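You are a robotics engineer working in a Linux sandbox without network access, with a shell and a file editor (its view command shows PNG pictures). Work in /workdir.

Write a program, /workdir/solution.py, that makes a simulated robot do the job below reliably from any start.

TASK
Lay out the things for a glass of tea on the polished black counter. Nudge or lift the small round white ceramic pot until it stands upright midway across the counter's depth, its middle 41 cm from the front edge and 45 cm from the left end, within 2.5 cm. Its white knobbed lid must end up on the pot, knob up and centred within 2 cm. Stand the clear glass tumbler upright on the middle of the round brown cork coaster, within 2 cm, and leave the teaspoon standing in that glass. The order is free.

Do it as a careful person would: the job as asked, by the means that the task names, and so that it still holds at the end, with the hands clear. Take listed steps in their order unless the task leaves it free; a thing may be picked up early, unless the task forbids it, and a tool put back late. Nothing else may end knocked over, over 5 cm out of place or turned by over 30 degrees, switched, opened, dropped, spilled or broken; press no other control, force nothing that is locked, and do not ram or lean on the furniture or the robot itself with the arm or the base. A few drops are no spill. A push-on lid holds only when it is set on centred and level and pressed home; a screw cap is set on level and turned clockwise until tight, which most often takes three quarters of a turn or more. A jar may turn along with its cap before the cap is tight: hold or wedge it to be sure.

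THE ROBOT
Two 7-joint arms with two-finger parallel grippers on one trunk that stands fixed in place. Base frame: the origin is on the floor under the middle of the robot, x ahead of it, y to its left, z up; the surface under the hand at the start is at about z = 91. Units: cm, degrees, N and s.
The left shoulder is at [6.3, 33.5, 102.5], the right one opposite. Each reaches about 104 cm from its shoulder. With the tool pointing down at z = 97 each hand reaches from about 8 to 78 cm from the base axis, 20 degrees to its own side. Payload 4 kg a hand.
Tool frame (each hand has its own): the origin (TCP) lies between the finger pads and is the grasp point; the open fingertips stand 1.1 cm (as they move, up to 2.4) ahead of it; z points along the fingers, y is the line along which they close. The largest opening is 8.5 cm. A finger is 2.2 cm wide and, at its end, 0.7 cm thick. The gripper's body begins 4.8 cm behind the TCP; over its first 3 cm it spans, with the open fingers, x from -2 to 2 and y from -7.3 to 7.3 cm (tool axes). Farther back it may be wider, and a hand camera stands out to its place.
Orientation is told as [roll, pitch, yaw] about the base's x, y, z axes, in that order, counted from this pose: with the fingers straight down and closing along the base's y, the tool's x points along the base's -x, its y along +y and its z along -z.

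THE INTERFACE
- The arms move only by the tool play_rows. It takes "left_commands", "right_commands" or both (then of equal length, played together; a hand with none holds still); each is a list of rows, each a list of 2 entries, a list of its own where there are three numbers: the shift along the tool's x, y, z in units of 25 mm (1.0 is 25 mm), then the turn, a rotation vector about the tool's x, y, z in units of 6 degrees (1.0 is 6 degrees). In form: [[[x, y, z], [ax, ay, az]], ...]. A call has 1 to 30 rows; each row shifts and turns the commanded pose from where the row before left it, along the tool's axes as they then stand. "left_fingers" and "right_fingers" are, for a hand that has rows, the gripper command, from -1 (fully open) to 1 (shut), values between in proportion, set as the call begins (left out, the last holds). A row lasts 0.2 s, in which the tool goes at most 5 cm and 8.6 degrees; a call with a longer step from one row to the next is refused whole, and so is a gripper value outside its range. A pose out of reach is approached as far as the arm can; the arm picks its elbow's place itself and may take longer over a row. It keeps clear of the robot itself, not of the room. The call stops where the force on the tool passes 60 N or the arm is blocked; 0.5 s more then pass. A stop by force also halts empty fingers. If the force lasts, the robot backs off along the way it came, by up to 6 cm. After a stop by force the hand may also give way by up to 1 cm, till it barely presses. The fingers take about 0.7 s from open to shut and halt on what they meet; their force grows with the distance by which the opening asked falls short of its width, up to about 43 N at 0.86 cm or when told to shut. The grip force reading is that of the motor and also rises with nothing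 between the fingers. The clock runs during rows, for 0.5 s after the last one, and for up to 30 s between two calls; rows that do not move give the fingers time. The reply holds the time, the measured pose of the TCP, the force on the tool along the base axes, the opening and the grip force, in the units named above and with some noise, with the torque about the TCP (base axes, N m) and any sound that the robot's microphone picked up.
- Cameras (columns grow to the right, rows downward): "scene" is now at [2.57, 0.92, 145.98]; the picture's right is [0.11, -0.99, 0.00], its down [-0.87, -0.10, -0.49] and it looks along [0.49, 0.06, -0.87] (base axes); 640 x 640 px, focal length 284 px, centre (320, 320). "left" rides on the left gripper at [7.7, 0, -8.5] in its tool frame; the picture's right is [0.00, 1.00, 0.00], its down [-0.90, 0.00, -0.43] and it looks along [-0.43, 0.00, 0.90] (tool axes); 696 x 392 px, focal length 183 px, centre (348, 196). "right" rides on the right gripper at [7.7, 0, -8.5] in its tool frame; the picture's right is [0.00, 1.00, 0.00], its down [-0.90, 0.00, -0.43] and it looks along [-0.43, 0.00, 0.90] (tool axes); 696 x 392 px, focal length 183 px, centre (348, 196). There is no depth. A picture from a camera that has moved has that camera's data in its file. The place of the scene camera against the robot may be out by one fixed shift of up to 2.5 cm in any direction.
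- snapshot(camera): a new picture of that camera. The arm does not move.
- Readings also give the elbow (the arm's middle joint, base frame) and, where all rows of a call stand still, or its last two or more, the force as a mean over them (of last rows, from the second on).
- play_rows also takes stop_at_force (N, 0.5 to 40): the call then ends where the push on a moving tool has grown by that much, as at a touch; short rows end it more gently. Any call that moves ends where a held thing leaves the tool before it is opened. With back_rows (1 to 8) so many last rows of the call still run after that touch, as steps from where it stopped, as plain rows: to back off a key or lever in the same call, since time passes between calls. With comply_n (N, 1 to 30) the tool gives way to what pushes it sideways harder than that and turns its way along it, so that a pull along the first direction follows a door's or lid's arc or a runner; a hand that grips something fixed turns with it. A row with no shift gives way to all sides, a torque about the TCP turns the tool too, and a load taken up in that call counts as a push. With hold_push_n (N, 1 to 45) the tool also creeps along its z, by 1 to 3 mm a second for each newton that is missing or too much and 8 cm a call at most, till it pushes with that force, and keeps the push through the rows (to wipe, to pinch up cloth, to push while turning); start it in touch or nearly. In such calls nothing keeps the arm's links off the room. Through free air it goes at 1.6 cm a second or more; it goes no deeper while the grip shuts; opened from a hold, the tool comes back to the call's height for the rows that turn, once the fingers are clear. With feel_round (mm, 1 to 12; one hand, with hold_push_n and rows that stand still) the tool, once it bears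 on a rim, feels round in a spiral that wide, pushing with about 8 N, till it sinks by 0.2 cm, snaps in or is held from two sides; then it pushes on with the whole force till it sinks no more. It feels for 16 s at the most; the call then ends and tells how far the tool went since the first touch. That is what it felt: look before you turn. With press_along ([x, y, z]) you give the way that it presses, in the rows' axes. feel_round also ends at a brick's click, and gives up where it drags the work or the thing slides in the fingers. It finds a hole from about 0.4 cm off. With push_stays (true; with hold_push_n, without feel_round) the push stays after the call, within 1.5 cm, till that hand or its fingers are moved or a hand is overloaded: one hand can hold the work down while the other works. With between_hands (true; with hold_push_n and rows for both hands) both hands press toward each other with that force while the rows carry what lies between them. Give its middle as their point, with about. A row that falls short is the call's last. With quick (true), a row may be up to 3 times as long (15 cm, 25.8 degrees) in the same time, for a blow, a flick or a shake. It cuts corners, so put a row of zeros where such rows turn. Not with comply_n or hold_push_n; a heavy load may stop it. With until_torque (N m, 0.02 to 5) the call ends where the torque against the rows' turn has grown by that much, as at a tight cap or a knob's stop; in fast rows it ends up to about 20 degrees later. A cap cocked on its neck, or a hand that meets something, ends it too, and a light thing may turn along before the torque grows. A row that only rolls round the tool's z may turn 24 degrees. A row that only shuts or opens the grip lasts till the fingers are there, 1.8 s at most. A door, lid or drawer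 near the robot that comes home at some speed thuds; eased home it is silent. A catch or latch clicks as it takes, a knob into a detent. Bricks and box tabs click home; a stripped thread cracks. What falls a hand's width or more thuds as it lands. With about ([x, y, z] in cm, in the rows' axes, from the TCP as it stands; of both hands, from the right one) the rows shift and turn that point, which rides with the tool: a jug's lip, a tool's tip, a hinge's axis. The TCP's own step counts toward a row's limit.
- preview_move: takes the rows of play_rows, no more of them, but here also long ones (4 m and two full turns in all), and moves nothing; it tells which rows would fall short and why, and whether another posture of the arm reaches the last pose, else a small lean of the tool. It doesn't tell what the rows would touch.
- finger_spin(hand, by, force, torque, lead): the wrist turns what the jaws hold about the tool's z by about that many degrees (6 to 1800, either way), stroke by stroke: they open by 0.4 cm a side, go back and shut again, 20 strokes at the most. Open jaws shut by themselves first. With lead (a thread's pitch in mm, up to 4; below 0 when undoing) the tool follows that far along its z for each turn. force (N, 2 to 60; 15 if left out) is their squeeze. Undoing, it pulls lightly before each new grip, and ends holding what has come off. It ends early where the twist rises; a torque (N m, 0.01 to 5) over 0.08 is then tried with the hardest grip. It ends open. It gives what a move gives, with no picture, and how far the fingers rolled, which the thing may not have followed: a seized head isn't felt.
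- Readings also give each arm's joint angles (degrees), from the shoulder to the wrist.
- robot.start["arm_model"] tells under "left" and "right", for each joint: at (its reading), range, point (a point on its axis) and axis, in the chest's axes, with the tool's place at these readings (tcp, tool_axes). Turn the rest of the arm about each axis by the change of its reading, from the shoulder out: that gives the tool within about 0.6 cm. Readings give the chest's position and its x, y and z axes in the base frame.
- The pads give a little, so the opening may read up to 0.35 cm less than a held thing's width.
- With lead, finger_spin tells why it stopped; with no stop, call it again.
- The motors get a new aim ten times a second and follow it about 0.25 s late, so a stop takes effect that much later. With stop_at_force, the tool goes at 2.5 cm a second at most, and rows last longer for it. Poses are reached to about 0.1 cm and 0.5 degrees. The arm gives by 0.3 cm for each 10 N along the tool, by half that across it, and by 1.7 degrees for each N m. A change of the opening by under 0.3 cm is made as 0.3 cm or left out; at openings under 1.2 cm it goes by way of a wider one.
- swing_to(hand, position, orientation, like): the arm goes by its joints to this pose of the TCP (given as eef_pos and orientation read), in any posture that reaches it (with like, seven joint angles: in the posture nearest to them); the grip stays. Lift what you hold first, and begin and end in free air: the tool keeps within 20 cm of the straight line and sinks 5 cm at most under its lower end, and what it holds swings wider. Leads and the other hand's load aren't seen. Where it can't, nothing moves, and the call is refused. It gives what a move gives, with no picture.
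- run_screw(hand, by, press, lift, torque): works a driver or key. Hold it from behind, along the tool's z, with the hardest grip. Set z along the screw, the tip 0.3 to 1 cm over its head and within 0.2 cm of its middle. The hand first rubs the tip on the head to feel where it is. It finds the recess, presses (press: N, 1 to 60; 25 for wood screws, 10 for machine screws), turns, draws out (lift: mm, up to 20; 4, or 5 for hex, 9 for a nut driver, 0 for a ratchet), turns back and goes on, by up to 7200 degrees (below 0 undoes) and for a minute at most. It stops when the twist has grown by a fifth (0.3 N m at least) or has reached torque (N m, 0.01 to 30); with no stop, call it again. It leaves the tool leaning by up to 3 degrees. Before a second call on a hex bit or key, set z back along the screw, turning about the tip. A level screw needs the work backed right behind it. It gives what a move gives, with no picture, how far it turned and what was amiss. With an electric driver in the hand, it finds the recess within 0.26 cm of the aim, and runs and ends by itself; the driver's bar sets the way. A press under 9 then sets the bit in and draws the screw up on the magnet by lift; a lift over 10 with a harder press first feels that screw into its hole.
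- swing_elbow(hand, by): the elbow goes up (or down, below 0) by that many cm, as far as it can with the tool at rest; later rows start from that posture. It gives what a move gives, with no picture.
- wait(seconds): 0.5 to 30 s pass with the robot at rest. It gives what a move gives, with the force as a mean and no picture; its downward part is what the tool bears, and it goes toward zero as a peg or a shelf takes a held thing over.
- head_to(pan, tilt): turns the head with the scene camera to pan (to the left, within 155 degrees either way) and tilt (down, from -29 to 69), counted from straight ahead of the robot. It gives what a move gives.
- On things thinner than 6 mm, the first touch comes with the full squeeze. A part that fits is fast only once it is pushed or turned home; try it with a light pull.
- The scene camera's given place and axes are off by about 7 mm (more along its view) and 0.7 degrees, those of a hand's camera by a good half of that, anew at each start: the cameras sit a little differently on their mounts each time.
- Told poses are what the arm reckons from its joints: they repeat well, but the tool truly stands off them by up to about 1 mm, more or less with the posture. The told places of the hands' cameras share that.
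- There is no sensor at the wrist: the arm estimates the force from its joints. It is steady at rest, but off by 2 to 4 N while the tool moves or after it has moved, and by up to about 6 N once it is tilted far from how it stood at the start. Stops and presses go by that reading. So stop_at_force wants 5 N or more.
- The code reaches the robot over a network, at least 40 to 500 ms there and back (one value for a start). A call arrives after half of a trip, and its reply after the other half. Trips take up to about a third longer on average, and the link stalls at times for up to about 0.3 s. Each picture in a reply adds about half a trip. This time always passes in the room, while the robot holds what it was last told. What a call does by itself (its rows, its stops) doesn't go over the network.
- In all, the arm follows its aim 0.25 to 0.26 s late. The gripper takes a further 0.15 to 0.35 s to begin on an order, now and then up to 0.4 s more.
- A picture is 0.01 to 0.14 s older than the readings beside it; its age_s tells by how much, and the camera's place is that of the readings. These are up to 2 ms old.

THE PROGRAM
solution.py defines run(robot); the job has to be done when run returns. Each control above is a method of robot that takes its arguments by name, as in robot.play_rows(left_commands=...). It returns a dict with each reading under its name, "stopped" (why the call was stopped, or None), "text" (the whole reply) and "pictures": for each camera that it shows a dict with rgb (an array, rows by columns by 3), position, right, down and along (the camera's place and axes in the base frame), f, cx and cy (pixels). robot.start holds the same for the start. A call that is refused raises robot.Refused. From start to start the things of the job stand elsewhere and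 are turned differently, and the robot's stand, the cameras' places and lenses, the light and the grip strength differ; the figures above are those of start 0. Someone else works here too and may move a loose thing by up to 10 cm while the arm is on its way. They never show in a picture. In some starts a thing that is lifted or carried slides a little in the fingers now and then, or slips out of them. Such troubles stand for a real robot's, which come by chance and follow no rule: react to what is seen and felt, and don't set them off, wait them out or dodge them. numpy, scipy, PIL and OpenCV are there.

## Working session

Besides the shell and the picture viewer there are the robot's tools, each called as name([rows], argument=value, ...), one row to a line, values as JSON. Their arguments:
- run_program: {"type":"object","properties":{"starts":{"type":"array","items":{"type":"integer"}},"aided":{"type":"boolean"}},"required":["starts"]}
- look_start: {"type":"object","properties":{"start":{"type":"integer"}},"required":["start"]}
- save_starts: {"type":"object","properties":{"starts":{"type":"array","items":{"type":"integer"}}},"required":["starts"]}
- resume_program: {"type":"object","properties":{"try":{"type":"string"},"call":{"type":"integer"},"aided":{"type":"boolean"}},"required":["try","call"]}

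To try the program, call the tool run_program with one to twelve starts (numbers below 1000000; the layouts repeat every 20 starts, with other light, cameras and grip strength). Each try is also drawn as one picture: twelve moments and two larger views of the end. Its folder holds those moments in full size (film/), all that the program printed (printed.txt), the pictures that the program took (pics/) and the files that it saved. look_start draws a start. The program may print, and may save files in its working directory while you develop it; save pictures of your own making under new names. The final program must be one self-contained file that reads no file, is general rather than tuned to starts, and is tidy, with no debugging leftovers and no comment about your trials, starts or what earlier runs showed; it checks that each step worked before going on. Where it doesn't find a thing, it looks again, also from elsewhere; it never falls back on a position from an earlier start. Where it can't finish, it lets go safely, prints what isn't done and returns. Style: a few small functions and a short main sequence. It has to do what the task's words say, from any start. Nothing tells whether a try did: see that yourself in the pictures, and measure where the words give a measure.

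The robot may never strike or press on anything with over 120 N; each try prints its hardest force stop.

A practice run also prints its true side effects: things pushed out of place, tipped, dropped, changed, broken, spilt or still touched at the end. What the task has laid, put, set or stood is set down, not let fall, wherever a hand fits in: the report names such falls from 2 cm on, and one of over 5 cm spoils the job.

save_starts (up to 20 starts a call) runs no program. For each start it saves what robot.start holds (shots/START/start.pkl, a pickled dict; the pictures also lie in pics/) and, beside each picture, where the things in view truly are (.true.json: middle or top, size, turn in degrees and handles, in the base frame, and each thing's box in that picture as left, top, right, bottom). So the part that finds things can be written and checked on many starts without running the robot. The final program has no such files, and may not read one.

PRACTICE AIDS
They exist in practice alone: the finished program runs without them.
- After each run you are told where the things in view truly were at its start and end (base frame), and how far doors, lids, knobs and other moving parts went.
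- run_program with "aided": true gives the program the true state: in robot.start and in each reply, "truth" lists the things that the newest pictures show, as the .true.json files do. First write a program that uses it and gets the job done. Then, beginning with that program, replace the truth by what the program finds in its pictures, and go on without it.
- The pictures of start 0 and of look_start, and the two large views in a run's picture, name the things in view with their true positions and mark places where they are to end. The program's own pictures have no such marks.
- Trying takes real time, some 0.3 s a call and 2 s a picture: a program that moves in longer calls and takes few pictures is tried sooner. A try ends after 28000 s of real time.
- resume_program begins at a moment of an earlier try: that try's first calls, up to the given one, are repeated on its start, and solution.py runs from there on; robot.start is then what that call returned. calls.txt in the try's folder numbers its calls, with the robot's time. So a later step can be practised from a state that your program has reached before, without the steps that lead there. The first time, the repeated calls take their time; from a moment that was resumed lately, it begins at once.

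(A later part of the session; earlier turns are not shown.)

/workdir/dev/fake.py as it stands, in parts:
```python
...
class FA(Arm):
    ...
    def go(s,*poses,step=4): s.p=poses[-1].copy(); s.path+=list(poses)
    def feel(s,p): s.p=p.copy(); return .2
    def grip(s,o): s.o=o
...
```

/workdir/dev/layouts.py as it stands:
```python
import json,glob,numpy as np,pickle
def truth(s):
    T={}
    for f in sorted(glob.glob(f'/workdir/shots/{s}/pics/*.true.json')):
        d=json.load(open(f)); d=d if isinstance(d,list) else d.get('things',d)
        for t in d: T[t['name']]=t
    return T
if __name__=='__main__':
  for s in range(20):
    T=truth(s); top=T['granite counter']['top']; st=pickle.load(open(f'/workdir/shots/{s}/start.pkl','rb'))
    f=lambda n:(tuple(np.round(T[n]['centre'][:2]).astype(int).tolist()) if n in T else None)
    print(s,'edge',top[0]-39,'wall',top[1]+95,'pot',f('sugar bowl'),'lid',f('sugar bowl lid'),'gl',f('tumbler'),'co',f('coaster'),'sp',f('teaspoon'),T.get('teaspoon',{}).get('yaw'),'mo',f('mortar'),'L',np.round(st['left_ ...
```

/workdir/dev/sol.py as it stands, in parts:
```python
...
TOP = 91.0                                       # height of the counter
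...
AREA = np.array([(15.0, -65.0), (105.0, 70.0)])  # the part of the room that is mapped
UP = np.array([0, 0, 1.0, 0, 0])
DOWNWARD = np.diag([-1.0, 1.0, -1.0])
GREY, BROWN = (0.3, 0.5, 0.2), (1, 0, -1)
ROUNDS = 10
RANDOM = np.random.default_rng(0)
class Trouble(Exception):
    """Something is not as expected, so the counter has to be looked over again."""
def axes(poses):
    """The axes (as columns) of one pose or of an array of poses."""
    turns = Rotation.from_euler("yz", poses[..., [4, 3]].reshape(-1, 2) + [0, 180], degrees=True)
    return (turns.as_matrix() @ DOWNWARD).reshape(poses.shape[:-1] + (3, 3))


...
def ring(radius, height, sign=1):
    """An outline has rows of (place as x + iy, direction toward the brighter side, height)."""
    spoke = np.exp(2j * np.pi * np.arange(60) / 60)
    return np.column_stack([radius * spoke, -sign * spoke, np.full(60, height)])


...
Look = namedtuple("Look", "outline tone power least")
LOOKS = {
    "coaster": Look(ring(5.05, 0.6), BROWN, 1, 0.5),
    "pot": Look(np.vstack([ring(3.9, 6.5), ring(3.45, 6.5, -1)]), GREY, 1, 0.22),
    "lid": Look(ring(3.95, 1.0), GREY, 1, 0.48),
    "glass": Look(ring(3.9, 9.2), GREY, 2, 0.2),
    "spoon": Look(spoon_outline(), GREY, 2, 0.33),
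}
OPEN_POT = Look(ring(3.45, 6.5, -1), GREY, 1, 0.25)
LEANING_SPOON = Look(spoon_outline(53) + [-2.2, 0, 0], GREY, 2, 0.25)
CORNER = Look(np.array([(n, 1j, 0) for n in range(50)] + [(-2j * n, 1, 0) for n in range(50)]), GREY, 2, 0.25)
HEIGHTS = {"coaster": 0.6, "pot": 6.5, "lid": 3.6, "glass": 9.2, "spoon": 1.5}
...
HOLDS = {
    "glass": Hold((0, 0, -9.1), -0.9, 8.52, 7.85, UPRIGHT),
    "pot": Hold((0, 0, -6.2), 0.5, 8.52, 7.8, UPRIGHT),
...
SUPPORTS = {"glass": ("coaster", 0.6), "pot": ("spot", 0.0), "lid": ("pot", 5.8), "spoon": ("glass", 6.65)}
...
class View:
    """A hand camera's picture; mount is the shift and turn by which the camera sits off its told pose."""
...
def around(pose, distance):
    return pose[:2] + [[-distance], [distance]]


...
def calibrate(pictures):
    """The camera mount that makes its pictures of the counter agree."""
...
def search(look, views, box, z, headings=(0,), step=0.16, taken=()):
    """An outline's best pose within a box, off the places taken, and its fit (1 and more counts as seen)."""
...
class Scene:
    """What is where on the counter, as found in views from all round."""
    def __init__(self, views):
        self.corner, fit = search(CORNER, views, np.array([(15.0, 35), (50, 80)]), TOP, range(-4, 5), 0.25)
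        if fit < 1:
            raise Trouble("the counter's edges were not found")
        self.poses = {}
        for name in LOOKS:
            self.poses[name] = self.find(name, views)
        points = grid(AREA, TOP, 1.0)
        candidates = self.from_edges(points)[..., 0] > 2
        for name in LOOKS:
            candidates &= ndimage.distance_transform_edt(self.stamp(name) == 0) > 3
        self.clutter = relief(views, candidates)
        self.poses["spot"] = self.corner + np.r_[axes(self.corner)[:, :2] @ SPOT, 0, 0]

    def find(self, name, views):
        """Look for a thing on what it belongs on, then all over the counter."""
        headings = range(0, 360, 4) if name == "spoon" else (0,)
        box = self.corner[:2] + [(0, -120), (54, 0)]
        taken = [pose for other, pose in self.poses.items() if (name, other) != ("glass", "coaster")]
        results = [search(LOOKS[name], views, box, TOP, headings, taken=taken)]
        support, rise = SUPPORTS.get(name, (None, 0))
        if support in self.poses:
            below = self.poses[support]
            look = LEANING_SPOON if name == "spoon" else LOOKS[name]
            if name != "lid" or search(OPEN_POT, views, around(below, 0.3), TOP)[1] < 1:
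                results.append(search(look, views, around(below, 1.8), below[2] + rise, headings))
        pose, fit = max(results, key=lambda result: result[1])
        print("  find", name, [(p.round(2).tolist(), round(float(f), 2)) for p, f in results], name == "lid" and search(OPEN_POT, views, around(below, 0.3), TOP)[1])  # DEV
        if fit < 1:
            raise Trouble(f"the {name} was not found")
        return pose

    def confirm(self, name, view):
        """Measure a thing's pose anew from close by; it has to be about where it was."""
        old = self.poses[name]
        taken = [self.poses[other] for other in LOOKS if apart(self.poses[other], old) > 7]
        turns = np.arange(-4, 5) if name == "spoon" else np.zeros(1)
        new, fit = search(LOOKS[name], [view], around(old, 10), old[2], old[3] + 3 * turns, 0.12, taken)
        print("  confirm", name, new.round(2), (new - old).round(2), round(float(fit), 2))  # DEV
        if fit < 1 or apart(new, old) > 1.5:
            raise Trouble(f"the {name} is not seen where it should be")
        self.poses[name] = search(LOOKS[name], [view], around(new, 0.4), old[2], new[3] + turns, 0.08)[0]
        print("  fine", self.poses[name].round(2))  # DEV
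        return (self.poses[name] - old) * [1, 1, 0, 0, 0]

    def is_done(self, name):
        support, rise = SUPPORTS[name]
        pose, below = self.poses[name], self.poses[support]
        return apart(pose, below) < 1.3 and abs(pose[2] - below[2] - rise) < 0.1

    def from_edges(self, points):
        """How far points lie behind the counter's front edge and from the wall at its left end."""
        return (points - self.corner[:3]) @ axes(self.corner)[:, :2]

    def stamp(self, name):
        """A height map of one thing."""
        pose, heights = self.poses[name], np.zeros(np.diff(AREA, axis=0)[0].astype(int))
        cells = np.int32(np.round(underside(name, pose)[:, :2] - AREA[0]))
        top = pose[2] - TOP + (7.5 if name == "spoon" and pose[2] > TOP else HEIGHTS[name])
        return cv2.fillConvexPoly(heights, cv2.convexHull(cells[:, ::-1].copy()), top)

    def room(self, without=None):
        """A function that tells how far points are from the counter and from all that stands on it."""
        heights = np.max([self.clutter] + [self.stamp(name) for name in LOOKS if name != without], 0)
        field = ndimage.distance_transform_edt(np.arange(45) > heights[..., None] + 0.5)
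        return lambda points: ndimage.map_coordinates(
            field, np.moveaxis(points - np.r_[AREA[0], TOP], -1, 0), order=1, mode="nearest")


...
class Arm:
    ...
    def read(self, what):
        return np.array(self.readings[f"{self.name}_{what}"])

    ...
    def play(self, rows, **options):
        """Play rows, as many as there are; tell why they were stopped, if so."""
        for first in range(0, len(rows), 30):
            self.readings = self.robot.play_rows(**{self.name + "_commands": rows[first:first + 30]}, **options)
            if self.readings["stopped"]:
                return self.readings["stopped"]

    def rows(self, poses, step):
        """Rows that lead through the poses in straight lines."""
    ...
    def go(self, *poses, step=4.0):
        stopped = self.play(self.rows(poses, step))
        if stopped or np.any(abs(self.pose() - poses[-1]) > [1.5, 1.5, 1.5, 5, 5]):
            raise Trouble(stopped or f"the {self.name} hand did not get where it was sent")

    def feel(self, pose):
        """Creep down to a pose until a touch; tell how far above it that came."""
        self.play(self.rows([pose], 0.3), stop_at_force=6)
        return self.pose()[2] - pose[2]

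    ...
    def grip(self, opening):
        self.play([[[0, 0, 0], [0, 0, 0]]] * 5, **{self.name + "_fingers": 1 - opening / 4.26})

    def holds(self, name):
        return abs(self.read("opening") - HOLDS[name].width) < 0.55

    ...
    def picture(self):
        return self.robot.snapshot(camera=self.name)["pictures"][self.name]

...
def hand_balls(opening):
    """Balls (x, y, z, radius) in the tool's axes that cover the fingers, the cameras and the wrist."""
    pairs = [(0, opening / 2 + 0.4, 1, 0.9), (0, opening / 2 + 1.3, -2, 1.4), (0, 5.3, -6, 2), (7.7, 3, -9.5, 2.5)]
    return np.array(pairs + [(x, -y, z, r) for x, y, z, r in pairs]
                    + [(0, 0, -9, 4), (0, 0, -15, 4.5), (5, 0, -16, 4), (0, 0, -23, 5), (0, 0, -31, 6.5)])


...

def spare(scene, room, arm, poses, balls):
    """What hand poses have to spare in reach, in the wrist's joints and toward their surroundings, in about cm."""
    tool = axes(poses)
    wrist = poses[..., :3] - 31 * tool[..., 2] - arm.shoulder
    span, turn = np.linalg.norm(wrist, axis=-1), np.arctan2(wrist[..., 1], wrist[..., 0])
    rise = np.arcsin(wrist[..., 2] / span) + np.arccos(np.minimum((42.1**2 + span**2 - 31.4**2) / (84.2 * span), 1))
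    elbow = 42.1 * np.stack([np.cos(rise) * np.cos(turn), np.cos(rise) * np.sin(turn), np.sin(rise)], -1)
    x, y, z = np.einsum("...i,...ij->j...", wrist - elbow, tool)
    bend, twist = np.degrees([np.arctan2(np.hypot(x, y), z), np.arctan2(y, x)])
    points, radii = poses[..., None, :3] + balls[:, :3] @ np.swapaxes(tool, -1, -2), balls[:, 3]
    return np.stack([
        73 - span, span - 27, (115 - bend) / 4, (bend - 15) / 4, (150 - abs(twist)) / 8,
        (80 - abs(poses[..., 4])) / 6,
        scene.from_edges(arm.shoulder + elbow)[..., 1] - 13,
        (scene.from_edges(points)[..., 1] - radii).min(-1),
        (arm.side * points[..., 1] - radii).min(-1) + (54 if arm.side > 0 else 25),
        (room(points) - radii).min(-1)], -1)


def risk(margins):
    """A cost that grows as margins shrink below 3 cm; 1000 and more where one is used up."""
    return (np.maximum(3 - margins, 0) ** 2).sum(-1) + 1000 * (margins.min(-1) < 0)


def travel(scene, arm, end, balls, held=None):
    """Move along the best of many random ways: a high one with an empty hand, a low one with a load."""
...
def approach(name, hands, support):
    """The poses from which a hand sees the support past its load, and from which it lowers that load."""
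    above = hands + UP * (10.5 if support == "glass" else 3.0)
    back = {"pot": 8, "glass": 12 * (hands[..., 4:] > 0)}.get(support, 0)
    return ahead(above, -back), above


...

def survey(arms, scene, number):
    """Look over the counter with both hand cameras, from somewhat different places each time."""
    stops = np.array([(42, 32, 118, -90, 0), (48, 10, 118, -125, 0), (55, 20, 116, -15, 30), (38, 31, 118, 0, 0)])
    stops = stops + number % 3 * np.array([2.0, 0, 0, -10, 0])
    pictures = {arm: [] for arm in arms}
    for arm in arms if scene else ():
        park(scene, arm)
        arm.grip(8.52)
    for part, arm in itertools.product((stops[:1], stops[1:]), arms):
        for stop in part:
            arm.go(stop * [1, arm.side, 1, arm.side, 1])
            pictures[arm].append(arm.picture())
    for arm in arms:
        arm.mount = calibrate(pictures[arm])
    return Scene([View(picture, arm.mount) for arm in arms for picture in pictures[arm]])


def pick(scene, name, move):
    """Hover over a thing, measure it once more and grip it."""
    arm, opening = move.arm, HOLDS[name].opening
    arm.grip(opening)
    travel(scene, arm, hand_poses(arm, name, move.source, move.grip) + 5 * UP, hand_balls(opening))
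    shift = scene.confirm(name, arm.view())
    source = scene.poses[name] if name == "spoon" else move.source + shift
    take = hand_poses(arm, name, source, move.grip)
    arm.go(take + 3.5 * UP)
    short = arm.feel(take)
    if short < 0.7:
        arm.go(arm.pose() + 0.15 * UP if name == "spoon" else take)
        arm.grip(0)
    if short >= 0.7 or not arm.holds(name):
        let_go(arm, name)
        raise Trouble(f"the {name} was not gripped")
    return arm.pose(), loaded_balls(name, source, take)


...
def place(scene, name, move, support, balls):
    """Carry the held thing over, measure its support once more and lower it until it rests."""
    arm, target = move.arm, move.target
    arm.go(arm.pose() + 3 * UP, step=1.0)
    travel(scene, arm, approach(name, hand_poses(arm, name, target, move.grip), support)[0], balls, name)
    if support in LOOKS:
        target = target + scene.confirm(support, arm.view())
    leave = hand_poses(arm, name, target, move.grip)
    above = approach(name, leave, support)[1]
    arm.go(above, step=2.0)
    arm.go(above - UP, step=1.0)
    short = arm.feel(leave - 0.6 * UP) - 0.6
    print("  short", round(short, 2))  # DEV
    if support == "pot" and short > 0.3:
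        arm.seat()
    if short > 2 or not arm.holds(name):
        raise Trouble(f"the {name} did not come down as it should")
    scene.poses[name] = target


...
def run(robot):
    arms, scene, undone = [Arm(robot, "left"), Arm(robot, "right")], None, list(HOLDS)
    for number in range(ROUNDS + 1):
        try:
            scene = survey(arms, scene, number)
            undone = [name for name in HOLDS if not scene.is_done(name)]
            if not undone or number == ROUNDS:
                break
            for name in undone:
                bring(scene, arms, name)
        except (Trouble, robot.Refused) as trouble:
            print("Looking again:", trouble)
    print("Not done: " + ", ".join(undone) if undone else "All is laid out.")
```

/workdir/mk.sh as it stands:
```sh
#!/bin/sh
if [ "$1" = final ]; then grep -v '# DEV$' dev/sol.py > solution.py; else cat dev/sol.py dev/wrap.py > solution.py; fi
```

```bash
cd /workdir; python3 - <<'E'
s=open('dev/sol.py').read()
def rep(a,b,n=1):
    global s
    assert s.count(a)>=1,a
    s=s.replace(a,b)
def between(a,b,new):
    global s
    i=s.index(a); j=s.index(b,i); s=s[:i]+new+s[j:]
rep('Look(ring(5.05, 0.6), BROWN, 1, 0.5)','Look(ring(5.05, 0.6), BROWN, 1, 0.4)')
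rep('OPEN_POT = Look(ring(3.45, 6.5, -1), GREY, 1, 0.25)','POT_MOUTH = Look(ring(3.45, 6.5, -1), GREY, 1, 0.12)\nCOVERED_POT = Look(ring(3.95, 6.8), GREY, 1, 0.48)')
rep('GREY, 2, 0.25)\nCORNER','GREY, 2, 0.2)\nCORNER')
between('    def find(self, name, views):','    def confirm(','''    def find(self, name, views):
        """Look for a thing on what it belongs on, then all over the counter."""
        headings = range(0, 360, 4) if name == "spoon" else (0,)
        if name in ("glass", "spoon") or name == "lid" and self.covered:
            support, rise = SUPPORTS[name]
            below, look = self.poses[support], LEANING_SPOON if name == "spoon" else LOOKS[name]
            pose, fit = search(look, views, around(below, 1.8), below[2] + rise, headings)
            print("  find on", name, pose.round(2), round(float(fit), 2))  # DEV
            if fit >= 1:
                return pose
        box = self.corner[:2] + [(0, -120), (54, 0)]
        taken = [pose for other, pose in self.poses.items() if other != "coaster" or name != "glass"]
        looks = [LOOKS[name]] + [COVERED_POT] * (name == "pot")
        pose, fit = max((search(look, views, box, TOP, headings, taken=taken) for look in looks), key=lambda r: r[1])
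        print("  find", name, pose.round(2), round(float(fit), 2), name == "pot" and search(POT_MOUTH, views, around(pose, 0.3), TOP)[1])  # DEV
        if fit < 1:
            raise Trouble(f"the {name} was not found")
        if name == "pot":
            self.covered = search(POT_MOUTH, views, around(pose, 0.3), TOP)[1] < 1
        return pose

''')
rep('''        new, fit = search(LOOKS[name], [view], around(old, 10)''','''        look = COVERED_POT if name == "pot" and self.is_done("lid") else LOOKS[name]
        new, fit = search(look, [view], around(old, 10)''')
rep('self.poses[name] = search(LOOKS[name], [view], around(new','self.poses[name] = search(look, [view], around(new')
rep("        self.poses = {}\n","        self.poses, self.covered = {}, False\n")
rep('''        heights = np.max([self.clutter] + [self.stamp(name) for name in LOOKS if name != without], 0)
''','''        away = (without, "lid") if without == "pot" and self.is_done("lid") else (without,)
        heights = np.max([self.clutter] + [self.stamp(name) for name in LOOKS if name not in away], 0)
''')
rep('''            self.readings = self.robot.play_rows(**{self.name + "_commands": rows[first:first + 30]}, **options)
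''','''            try:
                self.readings = self.robot.play_rows(**{self.name + "_commands": rows[first:first + 30]}, **options)
            except self.robot.Refused as refusal:
                raise Trouble(refusal) from None
''')
rep("except (Trouble, robot.Refused) as trouble:","except Trouble as trouble:")
between('def spare(','def risk(','''def posture(arm, poses):
    """The wrist's distance from the shoulder, the elbow's place, and the wrist's bend and twist, with the elbow up."""
    tool = axes(poses)
    wrist = poses[..., :3] - FLANGE * tool[..., 2] - arm.shoulder
    span, turn = np.linalg.norm(wrist, axis=-1), np.arctan2(wrist[..., 1], wrist[..., 0])
    cosine = (UPPER_ARM**2 + span**2 - FOREARM**2) / (2 * UPPER_ARM * span)
    rise = np.arcsin(wrist[..., 2] / span) + np.arccos(np.minimum(cosine, 1))
    elbow = UPPER_ARM * np.stack([np.cos(rise) * np.cos(turn), np.cos(rise) * np.sin(turn), np.sin(rise)], -1)
    x, y, z = np.einsum("...i,...ij->j...", wrist - elbow, tool)
    return span, arm.shoulder + elbow, np.degrees(np.arctan2(np.hypot(x, y), z)), np.degrees(np.arctan2(y, x))


def spare(scene, room, arm, poses, balls):
    """What hand poses have to spare before each of their limits, in about cm."""
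    span, elbow, bend, twist = posture(arm, poses)
    points, radii = poses[..., None, :3] + balls[:, :3] @ np.swapaxes(axes(poses), -1, -2), balls[:, 3]
    front, wall = np.moveaxis(scene.from_edges(points), -1, 0)
    ground = np.minimum(room(points * [1, 1, 0] + [0, 0, TOP + 3]) + 0.5, (front + 3) / 2)
    return np.stack([
        73 - span, span - 27, (113 - bend) / 4, (bend - 15) / 4, (150 - abs(twist)) / 8, (72 - abs(poses[..., 4])) / 4,
        scene.from_edges(elbow)[..., 1] - 11 + 0.055 * np.minimum(twist, 0),        # twisting swings the elbow out
        (wall - radii).min(-1),
        (arm.side * points[..., 1] - radii).min(-1) + (54 if arm.side > 0 else 25),  # the other hand at rest
        (room(points) - radii).min(-1),
        np.where(radii == 0, ground, 3).min(-1)], -1)                                # bare counter under the load


''')
rep("UP = np.array","UPPER_ARM, FOREARM, FLANGE = 42.1, 31.4, 31.0    # shoulder to elbow to wrist to TCP\nUP = np.array")
rep('''"glass": 12 * (hands[..., 4:] > 0)}''','''"glass": np.where(hands[..., 4:] > 0, 12, -5)}''')
between('def survey(','def pick(','''def survey(arms, scene):
    """Look over the counter with both hand cameras, from somewhat different places each time."""
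    stops = np.array([(42, 32, 118, -90, 0), (47, 10, 117, -115, 0), (56, 20, 116, -15, 30), (39, 31, 118, 0, 0)])
    stops = stops + RANDOM.uniform(-1, 1, stops.shape) * [2, 2, 0, 12, 0]
    pictures = {arm: [] for arm in arms}
    for part, arm in itertools.product((stops[:1], stops[1:]), arms):
        for stop in part * [1, arm.side, 1, arm.side, 1]:
            if scene and not pictures[arm]:
                travel(scene, arm, stop, hand_balls(arm.read("opening")))
                arm.grip(WIDE)
            else:
                arm.go(stop)
            pictures[arm].append(arm.picture())
    for arm in arms:
        arm.mount = calibrate(pictures[arm])
    return Scene([View(picture, arm.mount) for arm in arms for picture in pictures[arm]])


''')
rep("survey(arms, scene, number)","survey(arms, scene)")
rep("8.52, 7.8","WIDE, 7.8"); rep("1 - opening / 4.26","1 - 2 * opening / WIDE")
rep("ROUNDS = 10","WIDE = 8.52\nROUNDS = 10")
rep('''    if short > 2 or not arm.holds(name):''','''    if short > 2 or (short < -0.7 and name != "spoon") or not arm.holds(name):''')
rep("arm.feel(leave - 0.6 * UP) - 0.6","arm.feel(leave - UP) - 1")
rep("if short < 0.7:","if short < 0.75:"); rep("short >= 0.7 or","short >= 0.75 or")
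open('dev/sol.py','w').write(s)
E
sed -i 's/def feel(s,p): s.p=p.copy(); return .2/def feel(s,p): s.p=p.copy(); return .6/' dev/fake.py
python3 dev/fake.py | sed 's/glass coaster/g/; s/pot spot/p/; s/lid pot/l/; s/spoon glass/s/g'; ./mk.sh
cat > dev/sum.py <<'E'
"""Summary of the logs of a batch."""
import sys,glob,re,pickle,numpy as np
for d in sorted(glob.glob(f'/workdir/runs/{sys.argv[1]}_start*'),key=lambda d:int(d.split('start')[1])):
    L=open(d+'/out.txt').read().splitlines(); f=lambda p:[l for l in L if l.startswith('  '+p)]
    el=max(float(re.search(r'ely=(\S+)',l)[1]) for l in L if 'ely=' in l)
    fit=lambda n,pre:[float(l.split(']')[-1].split()[0]) for l in f(pre+' '+n)]
    names=('coaster','pot','lid','glass','spoon')
    print(d.split('/')[-1],'elbow',el,'short',[float(l.split()[1]) for l in f('short')],'plans',[' '.join(l.split('[')[0].split()[3:]) for l in f('plan spoon')])
    print('    find',*[f"{n[0]}{min(fit(n,'find'))}" for n in names if fit(n,'find')],'| on',*[f"{n[0]}{fit(n,'find on')}" for n in names if fit(n,'find on')],'| mouth',[round(float(l.split()[-1]),1) for l in f('find pot')],'| conf',*[f"{n[0]}{sorted(fit(n,'confirm'))[:2]}" for n in names if fit(n,'confirm')])
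E
```

```text
0 None g 1.4 right (0, 0) | p 5.4 left (0, 0) | l 15.0 left (0, 0) | s 12.5 right (180, 25) 0.8
1 None g 1.3 right (0, 0) | p 0.7 left (0, 0) | l 13.8 left (0, 0) | s 15.2 left (180, 15) 0.8
2 None g 1.1 right (0, 0) | p 1.2 left (0, 20) | l 14.5 left (0, 20) | s 11.7 left (180, 15) 1.0
3 None g 1.2 right (0, 0) | p 0.9 left (0, 10) | l 14.6 left (0, 20) | s 12.4 left (180, 25) 1.0
4 None g 1.3 right (0, 0) | p 0.9 left (0, 10) | l 15.1 left (0, 10) | s 1047.1 left (180, 15) | spoon None 6.3 left (0, 0) | s 12.2 right (180, 25) 0.8
5 None g 1.4 right (0, 0) | p 1.0 left (0, 10) | l 14.7 left (0, 10) | s 11.5 left (180, 15) 0.8
6 None g 1.0 right (0, 0) | p 0.9 left (0, 10) | l 13.8 left (0, 10) | s 12.5 left (180, 15) 1.0
7 None g 1.3 right (0, 0) | p 0.5 left (0, 0) | l 13.8 left (0, 10) | s 1028.0 left (180, 15) | spoon None 7.6 left (180, 0) | s 12.0 left (180, 25) 1.0
8 None g 1.3 right (0, 0) | p 0.2 left (0, 0) | l 13.9 left (0, 0) | s 12.3 left (180, 25) 1.0
9 None g 1.2 right (0, 0) | p 1.0 left (0, 10) | l 14.6 left (0, 10) | s 12.1 left (180, 25) 1.0
10 None g 1.4 right (0, 10) | p 1.2 left (0, 20) | l 14.4 left (0, 20) | s 16.5 left (180, 15) 1.0
11 None g 1.2 right (0, 0) | p 1.0 left (0, 10) | l 14.4 left (0, 10) | s 11.3 left (180, 15) 1.0
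12 None g 1.7 right (0, 10) | p 1.5 left (0, 30) | l 15.2 left (0, 30) | s 1119.3 left (180, 15) | spoon None 6.9 left (0, -15) | s 12.6 right (180, 25) 1.0
13 None g 1.1 right (0, 0) | p 3.6 right (0, 30) | l 15.9 left (0, 20) | s 12.3 left (180, 25) 0.8
14 None g 2.2 right (0, 30) | p 1.4 left (0, 20) | l 14.6 left (0, 20) | s 1055.7 left (180, 15) | spoon None 6.0 left (0, 0) | s 12.3 right (180, 15) 1.0
15 None g 1.3 right (0, 0) | p 1.5 left (0, 20) | l 14.7 right (0, 30) | s 12.5 left (180, 25) 1.0
16 None g 1.1 right (0, 0) | p 1.1 left (0, 20) | l 14.2 left (0, 20) | s 12.4 left (180, 25) 1.0
17 None g 1.2 right (0, 0) | p 0.9 left (0, 10) | l 14.3 left (0, 10) | s 12.2 left (180, 15) 1.0
18 None g 1.2 right (0, 0) | p 0.7 left (0, 10) | l 13.7 left (0, 10) | s 18.9 left (0, 15) 0.5
19 None g 1.4 right (0, 0) | p 0.9 left (0, 10) | l 14.0 left (0, 10) | s 12.4 left (180, 25) 1.0
```

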